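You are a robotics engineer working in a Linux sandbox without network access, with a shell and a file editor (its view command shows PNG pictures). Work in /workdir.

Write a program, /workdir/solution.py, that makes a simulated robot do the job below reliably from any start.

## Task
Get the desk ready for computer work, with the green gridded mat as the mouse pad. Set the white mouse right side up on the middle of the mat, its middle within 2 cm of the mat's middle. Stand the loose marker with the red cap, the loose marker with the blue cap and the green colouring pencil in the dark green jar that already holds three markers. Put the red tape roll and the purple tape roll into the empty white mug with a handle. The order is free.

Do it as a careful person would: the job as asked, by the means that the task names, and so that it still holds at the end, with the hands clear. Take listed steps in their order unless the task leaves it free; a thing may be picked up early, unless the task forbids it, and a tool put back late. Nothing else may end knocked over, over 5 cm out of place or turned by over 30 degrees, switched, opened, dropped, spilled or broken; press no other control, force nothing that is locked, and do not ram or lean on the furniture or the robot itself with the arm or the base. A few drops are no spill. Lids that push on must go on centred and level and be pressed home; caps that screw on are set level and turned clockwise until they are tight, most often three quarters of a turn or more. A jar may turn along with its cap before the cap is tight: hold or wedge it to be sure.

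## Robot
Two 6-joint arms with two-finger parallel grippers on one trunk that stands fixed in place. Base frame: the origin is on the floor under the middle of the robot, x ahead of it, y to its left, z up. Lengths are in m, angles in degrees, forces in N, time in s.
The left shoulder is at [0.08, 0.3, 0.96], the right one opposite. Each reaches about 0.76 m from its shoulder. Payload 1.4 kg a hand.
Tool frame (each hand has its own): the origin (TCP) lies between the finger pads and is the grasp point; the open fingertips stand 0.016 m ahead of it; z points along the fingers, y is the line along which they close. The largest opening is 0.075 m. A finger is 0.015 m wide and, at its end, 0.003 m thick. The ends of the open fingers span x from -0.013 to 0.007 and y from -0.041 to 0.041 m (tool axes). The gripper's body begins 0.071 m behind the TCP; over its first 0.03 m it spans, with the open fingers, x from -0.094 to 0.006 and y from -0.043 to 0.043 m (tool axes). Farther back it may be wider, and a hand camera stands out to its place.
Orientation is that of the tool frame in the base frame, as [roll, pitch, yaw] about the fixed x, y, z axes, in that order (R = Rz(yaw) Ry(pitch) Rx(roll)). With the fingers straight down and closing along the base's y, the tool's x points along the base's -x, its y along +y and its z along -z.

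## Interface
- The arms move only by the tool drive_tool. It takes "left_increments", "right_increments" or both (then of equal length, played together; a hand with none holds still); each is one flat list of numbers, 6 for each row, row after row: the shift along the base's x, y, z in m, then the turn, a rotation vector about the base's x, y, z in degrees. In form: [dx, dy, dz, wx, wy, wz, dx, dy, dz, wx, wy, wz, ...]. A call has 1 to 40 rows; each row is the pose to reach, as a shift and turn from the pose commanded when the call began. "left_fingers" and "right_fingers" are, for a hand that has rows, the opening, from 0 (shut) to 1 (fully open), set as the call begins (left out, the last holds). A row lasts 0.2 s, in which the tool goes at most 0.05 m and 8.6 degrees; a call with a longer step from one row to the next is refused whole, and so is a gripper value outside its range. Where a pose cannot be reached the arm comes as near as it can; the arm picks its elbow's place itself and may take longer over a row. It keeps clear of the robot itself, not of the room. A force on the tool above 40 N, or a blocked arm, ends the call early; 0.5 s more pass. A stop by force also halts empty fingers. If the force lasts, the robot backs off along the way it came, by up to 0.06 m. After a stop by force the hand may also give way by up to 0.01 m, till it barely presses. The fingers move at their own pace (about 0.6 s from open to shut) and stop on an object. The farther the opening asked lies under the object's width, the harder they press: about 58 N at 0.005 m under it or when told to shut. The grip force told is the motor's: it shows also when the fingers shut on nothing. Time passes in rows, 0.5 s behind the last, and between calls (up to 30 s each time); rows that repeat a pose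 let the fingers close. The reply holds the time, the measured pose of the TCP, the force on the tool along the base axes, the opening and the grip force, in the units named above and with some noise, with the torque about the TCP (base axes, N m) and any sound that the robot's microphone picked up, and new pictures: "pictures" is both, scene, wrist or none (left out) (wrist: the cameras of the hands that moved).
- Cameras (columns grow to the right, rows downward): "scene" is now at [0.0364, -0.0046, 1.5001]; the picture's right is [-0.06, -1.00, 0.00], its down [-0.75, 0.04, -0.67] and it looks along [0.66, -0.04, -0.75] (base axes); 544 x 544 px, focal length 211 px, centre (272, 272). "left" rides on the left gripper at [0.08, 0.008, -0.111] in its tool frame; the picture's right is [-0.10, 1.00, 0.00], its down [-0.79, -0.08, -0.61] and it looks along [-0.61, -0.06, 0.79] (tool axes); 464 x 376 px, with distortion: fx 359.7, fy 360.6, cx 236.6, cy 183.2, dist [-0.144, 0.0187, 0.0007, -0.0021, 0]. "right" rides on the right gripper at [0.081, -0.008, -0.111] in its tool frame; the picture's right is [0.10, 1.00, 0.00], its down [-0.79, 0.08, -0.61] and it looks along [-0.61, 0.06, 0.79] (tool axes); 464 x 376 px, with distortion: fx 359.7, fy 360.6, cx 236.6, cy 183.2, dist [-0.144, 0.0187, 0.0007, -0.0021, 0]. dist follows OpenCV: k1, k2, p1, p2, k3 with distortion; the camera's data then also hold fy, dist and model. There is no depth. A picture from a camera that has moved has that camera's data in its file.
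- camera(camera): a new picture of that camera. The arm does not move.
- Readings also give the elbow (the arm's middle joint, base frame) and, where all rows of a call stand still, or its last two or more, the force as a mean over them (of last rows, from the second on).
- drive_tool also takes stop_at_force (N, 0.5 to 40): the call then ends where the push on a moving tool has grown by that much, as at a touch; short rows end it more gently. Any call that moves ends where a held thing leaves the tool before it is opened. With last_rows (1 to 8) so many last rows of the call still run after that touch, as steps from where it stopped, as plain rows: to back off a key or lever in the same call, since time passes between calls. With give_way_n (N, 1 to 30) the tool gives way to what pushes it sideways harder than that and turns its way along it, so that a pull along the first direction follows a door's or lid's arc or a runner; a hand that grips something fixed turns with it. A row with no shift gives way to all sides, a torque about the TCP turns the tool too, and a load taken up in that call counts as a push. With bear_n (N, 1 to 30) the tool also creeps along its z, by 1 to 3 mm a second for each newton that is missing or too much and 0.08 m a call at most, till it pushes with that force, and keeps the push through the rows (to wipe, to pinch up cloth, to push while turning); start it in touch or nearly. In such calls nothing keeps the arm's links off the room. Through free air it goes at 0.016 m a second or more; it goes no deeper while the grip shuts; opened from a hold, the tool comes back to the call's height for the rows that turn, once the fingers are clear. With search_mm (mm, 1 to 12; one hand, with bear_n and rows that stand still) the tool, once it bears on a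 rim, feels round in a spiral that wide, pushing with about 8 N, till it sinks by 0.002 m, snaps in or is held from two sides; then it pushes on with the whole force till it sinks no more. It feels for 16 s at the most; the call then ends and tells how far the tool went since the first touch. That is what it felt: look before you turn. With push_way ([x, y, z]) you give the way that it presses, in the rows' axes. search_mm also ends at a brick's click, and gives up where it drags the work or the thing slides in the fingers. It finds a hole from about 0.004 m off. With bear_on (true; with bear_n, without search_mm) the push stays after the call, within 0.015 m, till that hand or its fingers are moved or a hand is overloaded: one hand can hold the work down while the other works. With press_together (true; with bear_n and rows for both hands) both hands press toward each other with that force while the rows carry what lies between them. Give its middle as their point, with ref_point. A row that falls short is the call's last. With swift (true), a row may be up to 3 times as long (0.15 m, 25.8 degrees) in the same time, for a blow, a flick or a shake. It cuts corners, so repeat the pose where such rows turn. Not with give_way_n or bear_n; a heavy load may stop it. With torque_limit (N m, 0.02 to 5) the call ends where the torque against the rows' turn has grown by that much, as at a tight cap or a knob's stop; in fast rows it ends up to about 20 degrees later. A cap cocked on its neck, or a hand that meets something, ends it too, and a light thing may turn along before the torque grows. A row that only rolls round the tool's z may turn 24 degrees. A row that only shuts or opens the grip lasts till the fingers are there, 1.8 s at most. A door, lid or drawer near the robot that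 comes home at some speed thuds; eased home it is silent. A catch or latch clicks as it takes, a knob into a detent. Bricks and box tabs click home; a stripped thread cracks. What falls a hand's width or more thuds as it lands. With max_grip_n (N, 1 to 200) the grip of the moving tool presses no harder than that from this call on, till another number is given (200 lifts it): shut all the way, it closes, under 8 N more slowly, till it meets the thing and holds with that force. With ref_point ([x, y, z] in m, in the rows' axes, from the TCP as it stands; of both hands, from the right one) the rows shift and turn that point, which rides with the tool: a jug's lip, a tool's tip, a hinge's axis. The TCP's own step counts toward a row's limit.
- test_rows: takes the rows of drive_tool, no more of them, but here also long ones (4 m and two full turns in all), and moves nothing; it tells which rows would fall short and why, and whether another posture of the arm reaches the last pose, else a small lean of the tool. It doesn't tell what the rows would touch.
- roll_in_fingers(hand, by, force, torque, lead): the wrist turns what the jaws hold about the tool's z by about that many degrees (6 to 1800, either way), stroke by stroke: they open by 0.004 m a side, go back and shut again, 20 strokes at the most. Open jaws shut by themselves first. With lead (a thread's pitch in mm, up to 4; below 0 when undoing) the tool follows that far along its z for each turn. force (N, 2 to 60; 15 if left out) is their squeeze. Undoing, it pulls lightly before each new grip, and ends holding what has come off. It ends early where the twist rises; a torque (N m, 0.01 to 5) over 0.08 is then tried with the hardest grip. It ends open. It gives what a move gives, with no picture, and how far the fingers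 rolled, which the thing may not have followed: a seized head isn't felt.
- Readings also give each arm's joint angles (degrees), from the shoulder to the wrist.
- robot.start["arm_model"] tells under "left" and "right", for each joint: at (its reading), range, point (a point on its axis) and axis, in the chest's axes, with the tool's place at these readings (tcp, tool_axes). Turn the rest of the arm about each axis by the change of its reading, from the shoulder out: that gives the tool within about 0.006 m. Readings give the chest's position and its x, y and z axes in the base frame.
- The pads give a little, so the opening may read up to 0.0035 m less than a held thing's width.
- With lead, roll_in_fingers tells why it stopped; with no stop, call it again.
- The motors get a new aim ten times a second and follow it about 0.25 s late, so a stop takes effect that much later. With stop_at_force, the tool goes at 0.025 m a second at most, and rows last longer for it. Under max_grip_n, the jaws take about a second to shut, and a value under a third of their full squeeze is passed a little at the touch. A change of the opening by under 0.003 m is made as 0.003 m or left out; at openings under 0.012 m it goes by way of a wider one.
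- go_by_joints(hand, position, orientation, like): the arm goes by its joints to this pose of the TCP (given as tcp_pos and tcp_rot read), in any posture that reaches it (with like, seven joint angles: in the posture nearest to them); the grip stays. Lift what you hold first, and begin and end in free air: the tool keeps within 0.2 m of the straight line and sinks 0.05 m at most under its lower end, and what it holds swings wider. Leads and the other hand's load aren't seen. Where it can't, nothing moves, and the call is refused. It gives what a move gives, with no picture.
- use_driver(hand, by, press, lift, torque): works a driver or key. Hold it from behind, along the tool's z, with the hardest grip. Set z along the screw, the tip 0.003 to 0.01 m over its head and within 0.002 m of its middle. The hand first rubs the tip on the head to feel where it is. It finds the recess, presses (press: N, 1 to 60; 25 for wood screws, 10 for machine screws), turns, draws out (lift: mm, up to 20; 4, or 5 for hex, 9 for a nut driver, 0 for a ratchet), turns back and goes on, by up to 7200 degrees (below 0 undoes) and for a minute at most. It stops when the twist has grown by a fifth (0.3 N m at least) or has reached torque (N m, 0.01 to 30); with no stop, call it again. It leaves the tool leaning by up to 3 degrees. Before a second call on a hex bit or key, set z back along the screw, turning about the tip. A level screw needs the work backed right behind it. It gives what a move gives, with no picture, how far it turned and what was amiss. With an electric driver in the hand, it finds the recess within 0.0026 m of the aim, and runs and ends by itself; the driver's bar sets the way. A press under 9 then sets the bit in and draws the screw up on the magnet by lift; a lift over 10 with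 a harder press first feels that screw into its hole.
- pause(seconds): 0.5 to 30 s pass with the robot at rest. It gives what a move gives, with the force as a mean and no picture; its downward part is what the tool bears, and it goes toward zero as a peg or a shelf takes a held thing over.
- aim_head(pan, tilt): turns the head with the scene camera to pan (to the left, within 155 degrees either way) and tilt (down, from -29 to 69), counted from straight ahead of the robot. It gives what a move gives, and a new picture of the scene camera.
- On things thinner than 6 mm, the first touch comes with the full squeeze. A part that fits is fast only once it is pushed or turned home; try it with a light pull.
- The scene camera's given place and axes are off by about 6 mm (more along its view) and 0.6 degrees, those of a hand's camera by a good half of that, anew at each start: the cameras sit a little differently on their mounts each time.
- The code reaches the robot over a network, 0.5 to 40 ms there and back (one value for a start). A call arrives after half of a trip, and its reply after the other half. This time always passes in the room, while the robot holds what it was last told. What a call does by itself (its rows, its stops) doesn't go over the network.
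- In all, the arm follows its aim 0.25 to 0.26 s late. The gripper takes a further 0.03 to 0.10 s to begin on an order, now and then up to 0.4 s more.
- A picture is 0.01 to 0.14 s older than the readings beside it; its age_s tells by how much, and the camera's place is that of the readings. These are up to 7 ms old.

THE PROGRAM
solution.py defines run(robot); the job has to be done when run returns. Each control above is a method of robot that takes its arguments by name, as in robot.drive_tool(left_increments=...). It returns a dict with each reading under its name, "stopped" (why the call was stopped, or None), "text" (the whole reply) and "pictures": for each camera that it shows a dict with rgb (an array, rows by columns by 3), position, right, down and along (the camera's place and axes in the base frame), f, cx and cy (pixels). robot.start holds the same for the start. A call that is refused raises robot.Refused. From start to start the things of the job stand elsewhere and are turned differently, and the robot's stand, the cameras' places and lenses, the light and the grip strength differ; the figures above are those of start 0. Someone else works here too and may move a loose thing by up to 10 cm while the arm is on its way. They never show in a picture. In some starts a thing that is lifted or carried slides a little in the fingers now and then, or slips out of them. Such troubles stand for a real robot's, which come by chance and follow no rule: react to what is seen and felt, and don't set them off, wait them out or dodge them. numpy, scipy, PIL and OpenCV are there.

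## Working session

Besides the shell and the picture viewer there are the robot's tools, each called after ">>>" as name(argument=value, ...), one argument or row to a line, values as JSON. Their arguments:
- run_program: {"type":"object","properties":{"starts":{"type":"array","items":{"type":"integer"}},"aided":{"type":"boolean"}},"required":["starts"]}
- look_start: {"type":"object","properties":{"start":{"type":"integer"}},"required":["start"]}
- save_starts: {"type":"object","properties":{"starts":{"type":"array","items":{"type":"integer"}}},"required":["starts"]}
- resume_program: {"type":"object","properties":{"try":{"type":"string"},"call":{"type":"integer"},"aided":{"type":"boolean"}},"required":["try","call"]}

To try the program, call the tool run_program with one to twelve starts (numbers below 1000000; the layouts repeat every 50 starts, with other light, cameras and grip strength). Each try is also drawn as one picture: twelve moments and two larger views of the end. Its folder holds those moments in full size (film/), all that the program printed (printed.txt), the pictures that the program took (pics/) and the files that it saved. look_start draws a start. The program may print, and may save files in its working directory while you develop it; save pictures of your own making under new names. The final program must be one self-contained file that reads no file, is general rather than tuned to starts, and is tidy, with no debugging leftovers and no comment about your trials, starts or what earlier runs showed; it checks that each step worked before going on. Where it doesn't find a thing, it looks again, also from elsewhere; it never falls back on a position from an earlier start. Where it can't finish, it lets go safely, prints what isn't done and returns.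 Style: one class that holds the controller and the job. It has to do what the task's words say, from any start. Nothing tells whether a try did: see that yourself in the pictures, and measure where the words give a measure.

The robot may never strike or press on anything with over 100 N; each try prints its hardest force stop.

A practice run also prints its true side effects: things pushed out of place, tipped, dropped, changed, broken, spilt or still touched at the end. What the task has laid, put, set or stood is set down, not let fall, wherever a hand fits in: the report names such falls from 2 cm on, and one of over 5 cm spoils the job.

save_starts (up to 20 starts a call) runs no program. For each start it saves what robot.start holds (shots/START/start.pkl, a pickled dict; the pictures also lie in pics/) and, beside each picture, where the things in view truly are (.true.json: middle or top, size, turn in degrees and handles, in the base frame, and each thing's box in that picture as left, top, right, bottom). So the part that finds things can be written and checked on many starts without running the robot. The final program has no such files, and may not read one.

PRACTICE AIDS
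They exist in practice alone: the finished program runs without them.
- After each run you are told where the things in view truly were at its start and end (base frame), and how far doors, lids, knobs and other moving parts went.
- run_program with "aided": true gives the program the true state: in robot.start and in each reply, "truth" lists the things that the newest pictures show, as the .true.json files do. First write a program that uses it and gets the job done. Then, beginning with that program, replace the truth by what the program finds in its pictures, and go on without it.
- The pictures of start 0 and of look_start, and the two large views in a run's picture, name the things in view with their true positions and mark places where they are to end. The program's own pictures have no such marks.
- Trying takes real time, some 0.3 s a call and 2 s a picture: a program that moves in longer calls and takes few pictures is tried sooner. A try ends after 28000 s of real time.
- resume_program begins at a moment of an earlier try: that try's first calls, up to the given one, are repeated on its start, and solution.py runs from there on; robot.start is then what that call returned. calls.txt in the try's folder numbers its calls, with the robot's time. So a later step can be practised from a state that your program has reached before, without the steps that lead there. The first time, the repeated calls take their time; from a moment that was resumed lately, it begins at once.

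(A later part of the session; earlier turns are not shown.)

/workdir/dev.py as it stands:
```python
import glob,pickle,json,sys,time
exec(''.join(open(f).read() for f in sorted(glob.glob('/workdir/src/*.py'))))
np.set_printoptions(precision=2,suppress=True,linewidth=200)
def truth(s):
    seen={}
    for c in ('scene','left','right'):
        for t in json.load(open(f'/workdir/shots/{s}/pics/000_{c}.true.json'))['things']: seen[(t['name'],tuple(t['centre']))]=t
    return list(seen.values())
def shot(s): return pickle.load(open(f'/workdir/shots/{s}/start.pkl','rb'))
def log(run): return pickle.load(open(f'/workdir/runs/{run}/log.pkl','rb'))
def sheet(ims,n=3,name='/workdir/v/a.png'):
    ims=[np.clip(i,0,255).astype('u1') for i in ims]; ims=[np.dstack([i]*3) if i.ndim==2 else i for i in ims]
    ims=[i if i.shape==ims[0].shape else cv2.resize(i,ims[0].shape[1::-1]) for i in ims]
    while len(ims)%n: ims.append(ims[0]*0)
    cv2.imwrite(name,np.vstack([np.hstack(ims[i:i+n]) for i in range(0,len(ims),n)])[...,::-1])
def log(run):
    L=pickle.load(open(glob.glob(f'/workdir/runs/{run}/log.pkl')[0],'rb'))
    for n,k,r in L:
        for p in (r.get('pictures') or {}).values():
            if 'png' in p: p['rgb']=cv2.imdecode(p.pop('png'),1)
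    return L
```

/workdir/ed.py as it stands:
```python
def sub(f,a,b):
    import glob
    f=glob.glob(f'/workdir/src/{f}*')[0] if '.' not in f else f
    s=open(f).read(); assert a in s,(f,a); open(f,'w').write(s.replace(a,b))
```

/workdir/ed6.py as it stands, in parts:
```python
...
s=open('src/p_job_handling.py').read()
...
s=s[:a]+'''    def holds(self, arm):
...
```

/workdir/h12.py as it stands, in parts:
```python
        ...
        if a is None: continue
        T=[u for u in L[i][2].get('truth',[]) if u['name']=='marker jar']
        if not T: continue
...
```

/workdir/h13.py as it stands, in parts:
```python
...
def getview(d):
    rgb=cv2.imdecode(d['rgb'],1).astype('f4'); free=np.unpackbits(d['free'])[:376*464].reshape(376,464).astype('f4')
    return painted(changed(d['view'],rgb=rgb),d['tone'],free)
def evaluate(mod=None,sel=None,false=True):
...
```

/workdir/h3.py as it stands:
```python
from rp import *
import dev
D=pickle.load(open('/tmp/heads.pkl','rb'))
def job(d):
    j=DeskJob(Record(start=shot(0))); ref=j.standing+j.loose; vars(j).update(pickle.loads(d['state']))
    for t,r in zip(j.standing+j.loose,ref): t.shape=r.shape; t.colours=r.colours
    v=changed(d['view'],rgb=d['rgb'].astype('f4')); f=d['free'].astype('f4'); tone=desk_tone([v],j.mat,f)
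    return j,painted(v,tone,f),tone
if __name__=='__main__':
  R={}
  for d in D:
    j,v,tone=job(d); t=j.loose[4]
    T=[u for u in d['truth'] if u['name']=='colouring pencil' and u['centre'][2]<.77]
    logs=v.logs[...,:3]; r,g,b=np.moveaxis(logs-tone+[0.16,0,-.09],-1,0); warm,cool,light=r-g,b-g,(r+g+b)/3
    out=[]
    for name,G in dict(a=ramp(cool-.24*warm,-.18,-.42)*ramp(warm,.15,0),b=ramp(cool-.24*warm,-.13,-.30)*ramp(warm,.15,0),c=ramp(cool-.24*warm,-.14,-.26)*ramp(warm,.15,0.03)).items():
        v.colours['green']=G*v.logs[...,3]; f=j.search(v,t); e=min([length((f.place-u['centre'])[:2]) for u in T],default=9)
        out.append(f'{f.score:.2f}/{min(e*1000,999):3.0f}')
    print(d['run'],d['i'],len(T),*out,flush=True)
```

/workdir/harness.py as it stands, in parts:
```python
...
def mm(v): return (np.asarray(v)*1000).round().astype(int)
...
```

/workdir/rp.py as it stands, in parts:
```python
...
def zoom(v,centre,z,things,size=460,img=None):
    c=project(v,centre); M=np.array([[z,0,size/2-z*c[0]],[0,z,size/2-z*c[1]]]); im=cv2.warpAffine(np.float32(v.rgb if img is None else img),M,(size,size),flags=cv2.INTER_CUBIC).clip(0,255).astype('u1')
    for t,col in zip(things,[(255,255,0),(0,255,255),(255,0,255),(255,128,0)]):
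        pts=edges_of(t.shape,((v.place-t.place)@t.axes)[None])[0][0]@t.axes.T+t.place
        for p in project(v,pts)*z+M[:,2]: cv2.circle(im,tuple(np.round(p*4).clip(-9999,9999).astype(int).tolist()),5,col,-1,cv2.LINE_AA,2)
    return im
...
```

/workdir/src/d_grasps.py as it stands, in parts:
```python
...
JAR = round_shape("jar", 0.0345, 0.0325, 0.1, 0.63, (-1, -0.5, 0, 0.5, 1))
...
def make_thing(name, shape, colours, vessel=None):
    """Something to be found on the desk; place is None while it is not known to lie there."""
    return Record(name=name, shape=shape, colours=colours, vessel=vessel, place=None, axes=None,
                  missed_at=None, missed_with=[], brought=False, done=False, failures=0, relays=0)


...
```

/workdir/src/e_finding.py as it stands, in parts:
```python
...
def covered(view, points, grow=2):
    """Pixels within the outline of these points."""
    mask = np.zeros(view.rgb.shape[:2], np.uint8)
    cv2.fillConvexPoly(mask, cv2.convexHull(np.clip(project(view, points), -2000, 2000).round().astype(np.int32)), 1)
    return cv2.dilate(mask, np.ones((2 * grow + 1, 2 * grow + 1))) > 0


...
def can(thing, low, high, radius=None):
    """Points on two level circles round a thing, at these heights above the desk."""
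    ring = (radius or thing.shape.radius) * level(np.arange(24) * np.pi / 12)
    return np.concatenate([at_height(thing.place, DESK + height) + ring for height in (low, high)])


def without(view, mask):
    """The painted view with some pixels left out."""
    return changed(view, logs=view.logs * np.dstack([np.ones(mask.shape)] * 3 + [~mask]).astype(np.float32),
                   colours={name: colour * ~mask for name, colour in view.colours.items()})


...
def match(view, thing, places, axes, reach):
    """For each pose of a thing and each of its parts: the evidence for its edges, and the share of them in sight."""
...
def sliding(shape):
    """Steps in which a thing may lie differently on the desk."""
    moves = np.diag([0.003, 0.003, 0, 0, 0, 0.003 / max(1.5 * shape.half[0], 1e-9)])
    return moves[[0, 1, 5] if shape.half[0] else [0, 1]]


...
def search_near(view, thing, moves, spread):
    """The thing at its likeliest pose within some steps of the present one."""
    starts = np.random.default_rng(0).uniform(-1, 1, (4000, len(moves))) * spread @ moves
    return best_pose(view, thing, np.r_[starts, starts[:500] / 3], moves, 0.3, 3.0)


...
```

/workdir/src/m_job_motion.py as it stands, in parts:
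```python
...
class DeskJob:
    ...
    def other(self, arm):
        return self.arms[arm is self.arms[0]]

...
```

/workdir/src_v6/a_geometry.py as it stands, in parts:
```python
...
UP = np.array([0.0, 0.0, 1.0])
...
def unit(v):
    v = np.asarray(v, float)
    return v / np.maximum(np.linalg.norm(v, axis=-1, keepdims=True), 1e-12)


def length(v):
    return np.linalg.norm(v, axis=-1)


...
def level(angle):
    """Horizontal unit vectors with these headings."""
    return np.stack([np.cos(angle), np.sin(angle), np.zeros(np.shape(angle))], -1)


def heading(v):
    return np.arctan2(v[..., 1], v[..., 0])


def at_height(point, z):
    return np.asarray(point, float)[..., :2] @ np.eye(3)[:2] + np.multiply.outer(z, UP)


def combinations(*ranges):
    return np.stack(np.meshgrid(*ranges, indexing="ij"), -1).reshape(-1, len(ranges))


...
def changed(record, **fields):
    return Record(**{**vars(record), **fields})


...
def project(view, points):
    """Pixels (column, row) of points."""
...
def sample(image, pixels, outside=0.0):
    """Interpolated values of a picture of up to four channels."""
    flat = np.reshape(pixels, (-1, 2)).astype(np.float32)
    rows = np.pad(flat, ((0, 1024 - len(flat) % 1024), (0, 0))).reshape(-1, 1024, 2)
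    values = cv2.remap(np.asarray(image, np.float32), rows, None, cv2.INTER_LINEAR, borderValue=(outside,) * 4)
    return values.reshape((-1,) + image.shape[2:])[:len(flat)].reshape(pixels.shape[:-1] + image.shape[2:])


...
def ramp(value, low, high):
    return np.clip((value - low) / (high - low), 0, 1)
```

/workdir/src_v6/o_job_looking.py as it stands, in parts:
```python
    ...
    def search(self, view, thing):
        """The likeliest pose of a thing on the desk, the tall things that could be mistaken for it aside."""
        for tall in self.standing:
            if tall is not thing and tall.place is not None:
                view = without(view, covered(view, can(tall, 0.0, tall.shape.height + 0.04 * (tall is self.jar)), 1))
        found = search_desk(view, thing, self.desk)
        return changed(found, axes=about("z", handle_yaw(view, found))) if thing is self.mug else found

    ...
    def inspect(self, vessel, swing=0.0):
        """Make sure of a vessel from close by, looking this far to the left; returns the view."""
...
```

```bash
cd /workdir && cat > h14.py <<'E'
from h13 import *
from rp import zoom
sel=[('017_start209',246),('017_start209',231),('016_start159',220),('016_start109',51)]
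ims=[];ms=[]
for d in D:
    if (d['run'],d['i']) in sel:
        v=getview(d); t=make_thing('jar',JAR,('olive',None,'olive')); t.axes=np.eye(3); t.place=at_height(d['true'],.8)
        f=search_near(v,t,sliding(JAR),18)
        print(d['run'],d['i'],f.score,mm(f.place-t.place) if 0 else (f.place-t.place)*1000,match(v,f,f.place[None],f.axes[None],0.0003)[:,0].round(2).tolist(),match(v,t,t.place[None],t.axes[None],0.0003)[:,0].round(2).tolist(), unit(f.place-v.place), length(f.place-v.place))
        ims.append(zoom(v,f.place,2,[f,t],350)); ms.append(zoom(v,f.place,2,[],350,np.dstack([v.colours['olive']*255]*3)))
sheet(ims+ms,4)
E
python3 h14.py
```

```text
016_start109 51 0.4930560538507625 [ 0.37 -0.43  0.  ] [[0.36, 0.66, 0.51], [1.0, 1.0, 1.0]] [[0.3, 0.65, 0.52], [1.0, 1.0, 1.0]] [ 0.38  0.48 -0.79] 0.3044387824198853
016_start159 220 0.4669408657151085 [1.56 2.45 0.  ] [[0.26, 0.56, 0.62], [0.9, 1.0, 1.0]] [[0.16, 0.61, 0.57], [0.85, 1.0, 0.96]] [ 0.38  0.47 -0.79] 0.3344436053585707
017_start209 231 0.4118569209490508 [3.01 6.12 0.  ] [[0.17, 0.65, 0.58], [0.92, 1.0, 1.0]] [[0.1, 0.59, 0.54], [0.85, 1.0, 0.96]] [ 0.39  0.47 -0.79] 0.3333141037344475
017_start209 246 0.33047278305349215 [2.18 3.44 0.  ] [[0.12, 0.64, 0.4], [0.88, 1.0, 1.0]] [[0.09, 0.57, 0.41], [0.85, 1.0, 0.96]] [ 0.4   0.46 -0.79] 0.3342104686445972
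```

View /workdir/v/a.png

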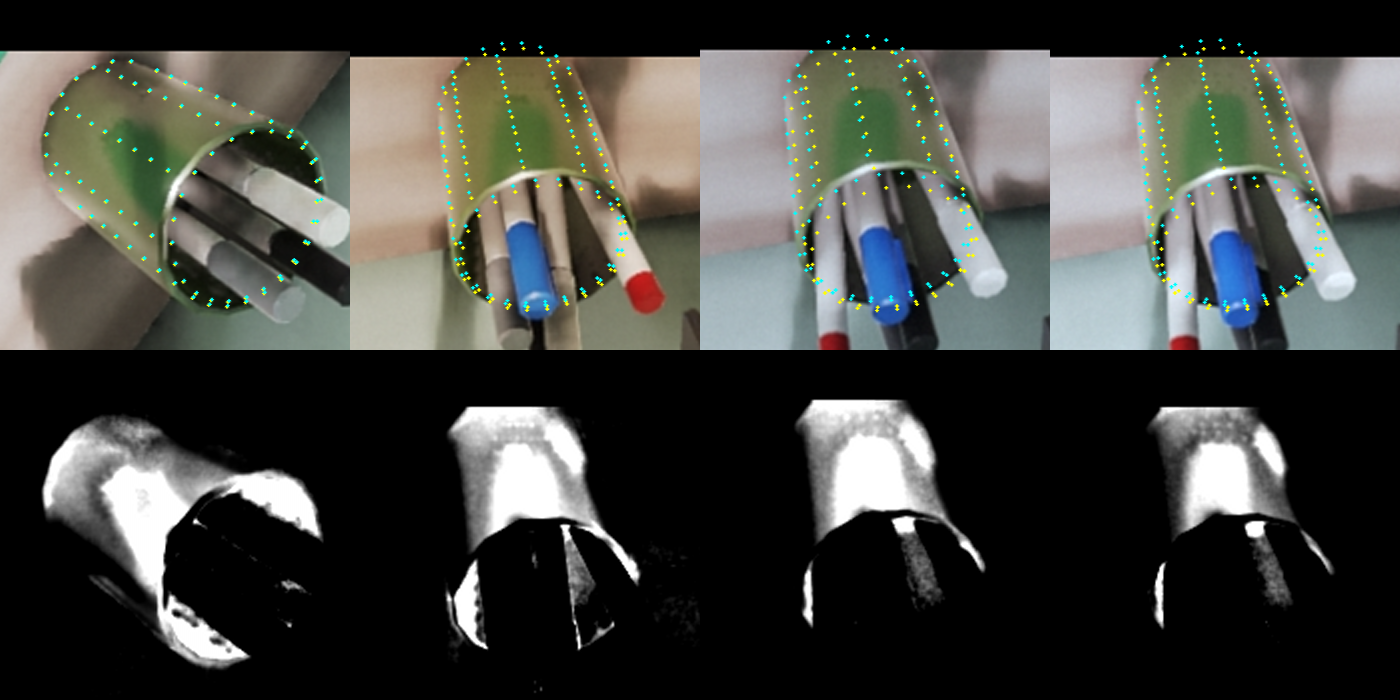

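```bash
cd /workdir && cat > h15.py <<'E'
from h13 import *
W=[];B=[];W9=[]
for d in D:
    v=getview(d); t=make_thing('jar',JAR,('olive',None,'olive')); t.axes=np.eye(3); t.place=at_height(d['true'],.8)
    r,g,b=np.moveaxis(v.logs[...,:3]-d['tone']+[0.16,0,-.09],-1,0); F=np.dstack([r-g,b-g,(r+g+b)/3,v.logs[...,3]]).astype('f4')
    a,h=combinations(np.linspace(-.65,.65,15),np.linspace(-.035,.035,10)).T
    P=t.place+.0345*level(heading(v.place-t.place)+a*1.4)+np.outer(h,UP); s=sample(F,project(v,P)); s=s[s[:,3]>.99,:3]
    (W9 if int(d['run'].split('start')[1])%50==9 else W).append(s)
    m=~covered(v,can(t,0,.15),10)&(v.logs[...,3]>.99); B.append(F[m][::50,:3])
W,B,W9=map(np.concatenate,(W,B,W9))
for n,x in (('wall',W),('wall9',W9)): print(n,np.percentile(x,[2,10,25,50,75,90,98],axis=0).T.round(2))
def hist(x,i,j,ri,rj):
    H=np.histogram2d(x[:,j],x[:,i],bins=160,range=[rj,ri])[0]; return cv2.resize(np.log1p(H/len(x)*2e4).astype('f4')*55,(480,480),interpolation=0)[::-1]
ims=[]
for i,j,ri,rj in ((0,1,(-.8,.8),(-1.2,.4)),(2,1,(-2.,.4),(-1.2,.4))):
    im=np.ascontiguousarray(np.dstack([hist(x,i,j,ri,rj) for x in (W9,W,B)]).clip(0,255).astype('u1'))
    for x in np.arange(-2,1,.2):
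        u=int((x-ri[0])/(ri[1]-ri[0])*480); w=int(480-(x-rj[0])/(rj[1]-rj[0])*480)
        cv2.line(im,(u,0),(u,480),(70,70,70)); cv2.line(im,(0,w),(480,w),(70,70,70)); cv2.putText(im,f'{x:.1f}',(u,470),0,.35,(255,255,255)); cv2.putText(im,f'{x:.1f}',(0,w),0,.35,(255,255,255))
    ims.append(im)
sheet(ims,2)
E
python3 h15.py
```

```text
wall [[-0.3  -0.25 -0.13  0.02  0.09  0.13  0.18]
 [-0.63 -0.59 -0.53 -0.42 -0.35 -0.29 -0.23]
 [-1.32 -1.17 -1.06 -0.94 -0.76 -0.55 -0.35]]
wall9 [[-0.42 -0.33 -0.11  0.02  0.06  0.08  0.12]
 [-0.62 -0.57 -0.47 -0.39 -0.33 -0.25 -0.19]
 [-1.21 -0.88 -0.58 -0.38 -0.27 -0.12  0.04]]
```

View /workdir/v/a.png

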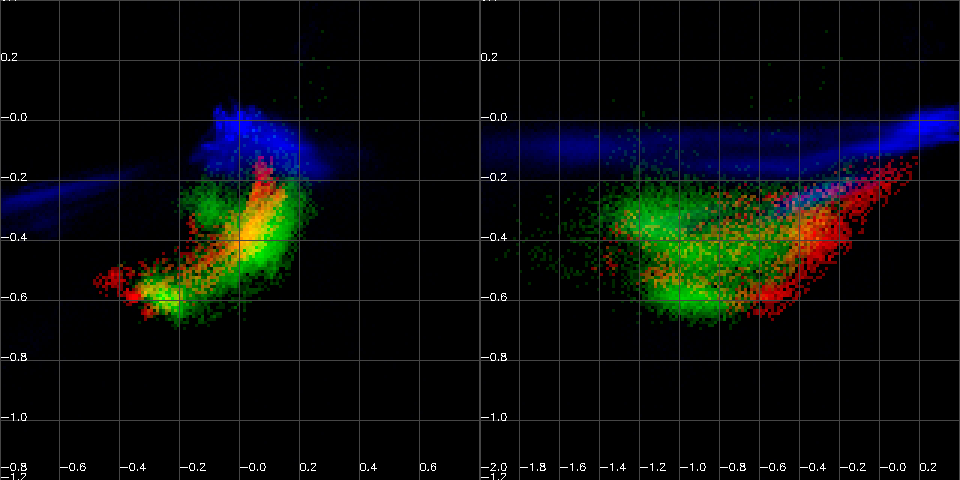

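```bash
cd /workdir && cat > h16.py <<'E'
from h13 import *
import h3
def variant(k):
    def mod(v,tone):
        r,g,b=np.moveaxis(v.logs[...,:3]-tone+[0.16,0,-.09],-1,0); warm,cool,light=r-g,b-g,(r+g+b)/3
        o=[ramp(cool,-.18,-.35)*ramp(warm,.25,.1)*ramp(warm,-.65,-.45)*ramp(light,-.1,-.4),
           ramp(cool,-.18,-.35)*ramp(warm,.25,.1)*ramp(warm,-.65,-.45)*ramp(light,.25,0),
           ramp(cool-.1*np.maximum(light,-.5),-.13,-.24)*ramp(warm,.25,.13)*ramp(warm,-.6,-.4)*ramp(light,.25,0),
           ramp(cool,-.17,-.28)*ramp(warm,.25,.13)*ramp(warm,-.6,-.4)*ramp(light,.25,0)][k]
        return changed(v,colours={**v.colours,'olive':o*v.logs[...,3]})
    return mod
k=int(sys.argv[1]); m=variant(k)
import h13
gv=h13.getview; h13.getview=lambda d: m(gv(d),d['tone'])
R=evaluate(); print(k,[np.round(r[:2],2).tolist() for r in sorted(R)[:6]], 'false far',np.percentile([r[2] for r in R if r[3]>.085],[50,95,100]).round(2))
H=[]
for d in h3.D:
    j,v,tone=h3.job(d); v=m(v,tone); T=[u for u in d['truth'] if u['name']=='marker jar']
    if not T: continue
    t=make_thing('jar',h3.JAR,('olive',None,'olive')); j.jar=j.standing[1]=t
    f=j.search(v,t); e=length((f.place-T[0]['centre'])[:2]); t.place=at_height(T[0]['centre'],.8)
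    g=j.search(h3.without(v,h3.covered(v,h3.can(t,0,.15),3)),t)
    H.append((f.score,e*1000,g.score,d['run'],d['i']))
s=np.array([h[:3] for h in H]); print(k,'head',len(H),np.percentile(s[:,0],[0,5,25,50]).round(2),'err',np.percentile(s[:,1],[50,95,100]).round(1),'false',np.percentile(s[:,2],[50,95,100]).round(2),sorted(H)[:2])
E
for k in 0 1; do OMP_NUM_THREADS=1 OPENBLAS_NUM_THREADS=1 python3 h16.py $k & done; wait; for k in 2 3; do OMP_NUM_THREADS=1 OPENBLAS_NUM_THREADS=1 python3 h16.py $k & done; wait
```

```text
true pct [0.34 0.41 0.48 0.64 0.71] err [3.4 4.6 6.8 8.8] false [0.37 0.44 0.55 0.64]
0 [[0.34, 6.97], [0.39, 4.89], [0.39, 5.05], [0.41, 6.79], [0.42, 5.56], [0.43, 8.05]] false far [0.1  0.44 0.45]
0 head 69 [0.76 0.78 0.85 0.9 ] err [2.1 4.9 7.8] false [0.19 0.33 0.37] [(np.float64(0.7553701639536076), np.float64(3.0155332381936923), np.float64(0.224578433555014), '010_start76', 559), (np.float64(0.7649760163811069), np.float64(4.756930291042356), np.float64(0.09519478512802154), '010_start9', 545)]
true pct [0.46 0.49 0.52 0.65 0.71] err [3.4 4.6 6.7 8.8] false [0.36 0.45 0.55 0.61]
1 [[0.46, 4.18], [0.47, 5.51], [0.48, 5.74], [0.48, 4.7], [0.49, 6.03], [0.5, 4.46]] false far [0.1  0.45 0.45]
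1 head 69 [0.76 0.78 0.85 0.91] err [2.1 4.9 7.6] false [0.21 0.33 0.38] [(np.float64(0.7580836465020908), np.float64(3.155074884630969), np.float64(0.2269368235799063), '010_start76', 559), (np.float64(0.7685772754414097), np.float64(4.699128486302689), np.float64(0.0956535053631035), '010_start9', 545)]
true pct [0.54 0.56 0.59 0.71 0.78] err [3.4 4.5 6.7 8.5] false [0.39 0.46 0.57 0.62]
2 [[0.54, 4.79], [0.56, 5.74], [0.56, 2.33], [0.56, 5.72], [0.57, 4.07], [0.58, 5.6]] false far [0.11 0.45 0.46]
2 head 69 [0.85 0.86 0.93 0.97] err [1.8 4.5 6. ] false [0.24 0.39 0.45] [(np.float64(0.8465201724622349), np.float64(2.712295382989796), np.float64(0.2558086025624832), '010_start76', 559), (np.float64(0.8469843634195958), np.float64(4.693267866890452), np.float64(0.10281498822991299), '010_start9', 545)]
true pct [0.5  0.55 0.56 0.71 0.79] err [3.1 4.6 6.7 8.5] false [0.4  0.48 0.58 0.65]
3 [[0.5, 3.88], [0.51, 5.67], [0.54, 5.69], [0.55, 4.45], [0.55, 4.46], [0.55, 5.01]] false far [0.11 0.47 0.5 ]
3 head 69 [0.85 0.87 0.93 0.98] err [1.7 4.4 6.1] false [0.22 0.39 0.44] [(np.float64(0.8486526606071463), np.float64(4.687364960973141), np.float64(0.102556628883958), '010_start9', 545), (np.float64(0.8558867637556096), np.float64(1.8728318886732425), np.float64(0.2573779789719692), '010_start76', 559)]
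```

```bash
cd /workdir && python3 - <<'E'
from ed import sub
sub('e_','olive=ramp(cool, -0.18, -0.35) * ramp(warm, 0.25, 0.1) * ramp(warm, -0.65, -0.45) * ramp(light, -0.1, -0.4),','olive=ramp(cool, -0.17, -0.28) * ramp(warm, 0.25, 0.13) * ramp(warm, -0.6, -0.4) * ramp(light, 0.25, 0.0),')
sub('d_','0.1, 0.63, (-1','0.1, 0.68, (-1')
sub('p_','''        if thing.vessel and thing.vessel.place is None:
            self.inspect(thing.vessel)
''','''        for vessel in (self.jar, self.mug):
            if vessel.place is None and (vessel is thing.vessel or thing.failures):
                self.inspect(vessel, SWINGS[thing.failures % len(SWINGS)])
''')
sub('o_','for swing in (0.0, 0.6, -0.6))','for swing in SWINGS)')
sub('d_','''FACE = 2
''','''FACE = 2
# How far to the left of straight ahead a vessel is looked at, one after the other.
SWINGS = (0.0, 0.6, -0.6)
''')
E
grep -n olive src/*.py | cut -c1-150; cat src/m_job_motion.py src/n_job_calibration.py; ./build.sh empty.py
```

```text
src/e_finding.py:24:        olive=ramp(cool, -0.17, -0.28) * ramp(warm, 0.25, 0.13) * ramp(warm, -0.6, -0.4) * ramp(light, 0.25, 0.0),
src/m_job_motion.py:14:        self.jar = make_thing("dark green jar", JAR, ("olive", None, "olive"))
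# ---------------------------------------------------------------- the job

class DeskJob:
    """The robot, what is known of the desk, and the steps of the job. A step that fails raises RuntimeError."""

    def __init__(self, robot):
        self.robot = robot
        self.reply = robot.start
        self.arms = [make_arm(robot.start, hand) for hand in ("left", "right")]
        self.head_error = np.zeros(6)
        self.bearing, self.tilt = np.radians(robot.start["head pan, tilt"])
        self.mat, self.desk, self.furniture = None, None, []
        self.mug = make_thing("white mug", MUG, ("white", "brighter"))
        self.jar = make_thing("dark green jar", JAR, ("olive", None, "olive"))
        self.standing = [self.mug, self.jar, make_thing("candle", CANDLE, ("dark", None))]
        self.mouse = make_thing("white mouse", MOUSE, ("white",))
        self.loose = [make_thing("red tape roll", ROLL, ("red", "red"), self.mug),
                      make_thing("purple tape roll", ROLL, ("purple", "purple"), self.mug),
                      make_thing("marker with the red cap", MARKER, ("red", "white"), self.jar),
                      make_thing("marker with the blue cap", MARKER, ("blue", "white"), self.jar),
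                      make_thing("green pencil", PENCIL, ("green", "green"), self.jar), self.mouse]

    # ---- readings

    def call(self, control, **arguments):
        self.reply = {**self.reply, **getattr(self.robot, control)(**arguments)}
        return self.reply

    def joints(self, arm):
        q = read_joints(self.reply, arm.hand)
        return q - JOINT_PLAY * np.clip((arm.aim - q) / np.radians(0.12), -1, 1)

    def pose(self, arm):
        return true_pose(arm, self.joints(arm))

    def width(self, arm):
        return self.reply[arm.hand + "_grip_width"]

    def head_view(self, pan, tilt):
        reply = self.call("aim_head", pan=float(np.clip(np.degrees(pan), -150, 150)), tilt=float(np.degrees(tilt)))
        return corrected_head(make_view(reply["pictures"]["scene"]), self.head_error)

    def hand_view(self, arm):
        self.drive(arm, [arm.aim], pictures="wrist")
        return from_hand(make_view(self.reply["pictures"][arm.hand]), arm, self.joints(arm))

    # ---- motion

    def drive(self, arm, path, opening=None, **options):
        """Play joint waypoints, one a row."""
        if opening is not None:
            arm.opening = opening
            options[arm.hand + "_fingers"] = float(opening / FULL_OPENING)
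        for first in range(0, len(path), 40):
            part = np.array(path[first:first + 40])
            places, axes = forward(arm, part)
            rows = np.c_[places - arm.command[0], np.degrees(turn_vector(axes @ arm.command[1].T))]
            reply = self.call("drive_tool", **{arm.hand + "_increments": rows.ravel().tolist()}, **options)
            if reply["stopped"] or "out of reach" in reply["text"]:
                arm.command, arm.aim = read_pose(reply, arm.hand), read_joints(reply, arm.hand)
                raise RuntimeError(reply["stopped"] or f"the {arm.hand} arm fell short of a pose")
            arm.command, arm.aim = (places[-1], axes[-1]), part[-1]

    def rows_to(self, arm, start, goal, step=0.04):
        """Evenly spaced joint waypoints whose tool steps fit into rows."""
        fine = np.linspace(start, goal, 31)
        places, axes = forward(arm, fine)
        shift = length(np.diff(places, axis=0)).max()
        swing = length(turn_vector(axes[1:] @ axes[:-1].transpose(0, 2, 1))).max()
        count = int(np.ceil(30 * max(shift / step, swing / np.radians(190 * step), 1e-6)))
        return list(np.linspace(start, goal, count + 1)[1:])

    def travel(self, arm, waypoints, step=0.04, **options):
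        """Go through joint waypoints, leading each joint by what friction holds it back."""
        path, last, lead = [], self.joints(arm), arm.aim - self.joints(arm)
        for goal in waypoints:
            way = goal - last
            lead = np.clip(lead + 4 * way, *JOINT_DRAG)
            command = np.clip(goal + lead, arm.limits[:, 0] + 0.005, arm.limits[:, 1] - 0.005)
            path += self.rows_to(arm, path[-1] if path else arm.aim, command, step)
            last = goal
        self.drive(arm, path + path[-1:], **options)

    def settle(self, arm, goal, tolerance=0.0015):
        """Nudge the command until the tool rests at the goal."""
        for _ in range(3):
            if length(true_pose(arm, goal)[0] - self.pose(arm)[0]) < tolerance:
                break
            gap, lead = goal - self.joints(arm), arm.aim - self.joints(arm)
            breakaway = np.where(gap > 0, np.maximum(lead, 0.7 * JOINT_DRAG[1]), np.minimum(lead, 0.7 * JOINT_DRAG[0]))
            command = np.where(np.abs(gap) > np.radians(0.1), goal + breakaway, arm.aim)
            self.drive(arm, [command] * 2)

    def slide(self, arm, place, axes, step=0.02):
        """Move the tool along a straight line; returns the joints at its end."""
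        path = straight(arm, *self.pose(arm), place, axes, step)
        if np.isnan(path).any():
            raise RuntimeError(f"a straight move is out of the {arm.hand} arm's reach")
        self.travel(arm, path, 1.5 * step)
        return path[-1]

    def lower(self, arm, place, axes):
        """Bring the tool down to a place in short steps, as far as it goes freely; returns the height left."""
        way = self.pose(arm)[0] - place
        for left in np.r_[np.arange(length(way) - 0.015, 0.012, -0.015), 0.008, 0.004, 0.0]:
            goal = place + left * unit(way)
            self.slide(arm, goal, axes, step=0.01)
            if self.pose(arm)[0][2] > goal[2] + 0.006:
                break
        return self.pose(arm)[0][2] - place[2]

    def move(self, arm, goal, solids=None, **options):
        """Go to a posture round the things on the desk and the other arm, slowly where the way is narrow."""
        solids = (solids or self.solids()) + [self.outline(self.other(arm))]
        for margin, step in ((0.025, 0.04), (0.01, 0.015)):
            path = find_path(arm, self.joints(arm), goal, solids, margin)
            if path is not None:
                return self.travel(arm, path, step, **options)
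        raise RuntimeError(f"the {arm.hand} arm finds no way through")

    def grip(self, arm, opening):
        """Set the fingers, a second time if a jolt has stopped them."""
        if not self.attempt(self.drive, arm, [arm.aim] * 3, opening):
            self.drive(arm, [arm.aim] * 3, opening)
        arm.opening = self.width(arm)

    def other(self, arm):
        return self.arms[arm is self.arms[0]]

    def outline(self, arm):
        return outline_of(arm, [self.joints(arm)], arm.opening, arm.load)

    def solids(self, *left_out):
        """What the arms keep away from, but for some things."""
        names = [thing.name for thing in left_out]
        known = [solid for thing in self.standing + self.loose
                 if thing.place is not None and thing.name not in names for solid in solids_of(thing)]
        lost = [post(thing.missed_at, thing.shape.radius + FARTHEST_SHIFT, 0.15 if thing is self.jar else thing.shape.height)
                for thing in self.standing if thing.place is None and thing.missed_at is not None]
        return OWN_BODY + self.furniture + known + lost

    def folded(self, arm, azimuth, out=0.0):
        """Joints that hold the hand high and close to its shoulder, or farther out."""
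        place = at_height(arm.base + (0.29 + out) * level(azimuth), DESK + 0.27)
        return inverse(arm, place, tool_axes(azimuth, 0.25 + 2 * out))

    def park(self, arm):
        """Swing the arm outward until it no longer hides the desk from the head."""
        aside = np.clip(-arm.sign * self.bearing, 0.0, 0.85)
        goal = self.folded(arm, -arm.sign * (0.6 + 2.1 * aside), 0.3 * aside)
        if length(goal - self.joints(arm)) > 0.08:
            self.move(arm, goal)

    def park_both(self):
        for arm in sorted(self.arms, key=lambda arm: -self.pose(arm)[0][2]):
            self.park(arm)

    # ---- calibration

    def calibrate(self):
        for arm in self.arms:
            self.travel(arm, [self.folded(arm, arm.sign * self.joints(arm)[0])])
        self.calibrate_head()
        self.survey(self.loose)
        for arm in self.arms:
            if not any(self.calibrate_arm(arm, seed) for seed in range(3)):
                raise RuntimeError(f"the {arm.hand} hand's camera cannot make out the mat's grid")

    def calibrate_head(self):
        for offset in np.radians([0, 45, -45, 90, -90]):
            mat = find_mat(self.head_view(self.bearing + offset, np.radians(50)))
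            if mat is not None:
                break
            self.park_both()
        else:
            raise RuntimeError("the mat is nowhere to be seen")
        self.bearing = heading(mat)
        self.park_both()
        views = [self.head_view(self.bearing + pan, tilt)
                 for pan, tilt in np.radians([[0, 68], [40, 55], [-40, 55], [-25, 30], [25, 30], [0, 28]])]
        found = find_mat(views[0])
        self.mat, self.head_error = fit_mat(views, mat if found is None else found)
        head = views[-1]
        before_desk = np.arctan2(head.place[2] - DESK, length((self.mat - head.place)[:2]) - 0.22)
        self.tilt = before_desk - np.arctan(head.centre[1] / head.focus[1])

    def calibration_poses(self, arm, solids, seed):
        """Postures from which the hand camera sees the mat, chosen to tell the most about the arm."""
        middle = at_height(self.mat, MAT_TOP)
        lean, side, roll, distance, dx, dy = np.random.default_rng(seed).uniform(
            [-0.3, -0.7, -2.0, 0.2, -0.04, -0.04], [1.0, 0.7, 2.0, 0.34, 0.04, 0.04], (6000, 6)).T
        axes = tool_axes(heading(middle - arm.base), lean, side, roll)
        look = axes @ unit([-0.45, 0, 0.89])
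        places = middle + np.c_[dx, dy, 0 * dx] - look * distance[:, None] - axes @ arm.eye
        q = inverse(arm, places, axes)
        q = q[(joint_room(arm, q) > 0.08) & (places[:, 2] > DESK + 0.13) & (look[:, 2] < -0.6)
              & (places[:, 2] + (axes @ arm.eye)[:, 2] > DESK + 0.2) & (length((places - middle)[:, :2]) < 0.14)]
        q = q[clearance(arm, q, solids, FULL_OPENING, NO_LOAD) > 0.02]
        place, axes = eye_pose(arm, q, 0 * ERROR_SPREAD)
        slopes = []
        for error in np.diag(ERROR_SPREAD):
            moved, turned = eye_pose(arm, q, error)
            slopes.append(np.c_[(moved - place) / 0.001, turn_vector(turned @ axes.transpose(0, 2, 1)) / 0.003])
        slopes = np.stack(slopes, -1)
        gains = slopes.transpose(0, 2, 1) @ slopes
        known, chosen = np.eye(len(ERROR_SPREAD)), []
        for _ in range(8):
            chosen.append(np.argmax(np.linalg.slogdet(known + gains)[1]))
            known = known + gains[chosen[-1]]
            gains[length(q - q[chosen[-1]]) < 0.3] = 0
        return sorted(q[chosen], key=lambda joints: joints[5])

    def calibrate_arm(self, arm, seed):
        """Measure the arm's errors over the mat; False if the pictures do not bear them out."""
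        solids = [changed(solid, radius=solid.radius + 0.02, top=solid.top + 0.02) for solid in self.solids()]
        sightings, views, postures = [], [], []
        for q in self.calibration_poses(arm, solids, seed):
            if not self.attempt(self.move, arm, q, solids):
                continue
            views.append(self.hand_view(arm))
            postures.append(self.joints(arm))
            seen = pose_from_grid(views[-1], self.mat)
            if seen is not None:
                sightings.append((postures[-1], *seen))
                arm.error = fit_arm(arm, sightings)
        self.park(arm)
        if self.follow_mat(self.overview()) or len(sightings) < 6:
            arm.error = 0 * ERROR_SPREAD
            return False
        arm.error = fit_arm(arm, sightings, eye_shift(arm, np.mean([view.rgb for view in views], 0)))
        arm.tone = desk_tone([from_hand(view, arm, q) for view, q in zip(views, postures)], self.mat,
                             finger_mask(arm, FULL_OPENING))
        return (length(arm_misfit(arm, sightings, arm.error)[:, :3]) < 0.003).sum() >= 6
```

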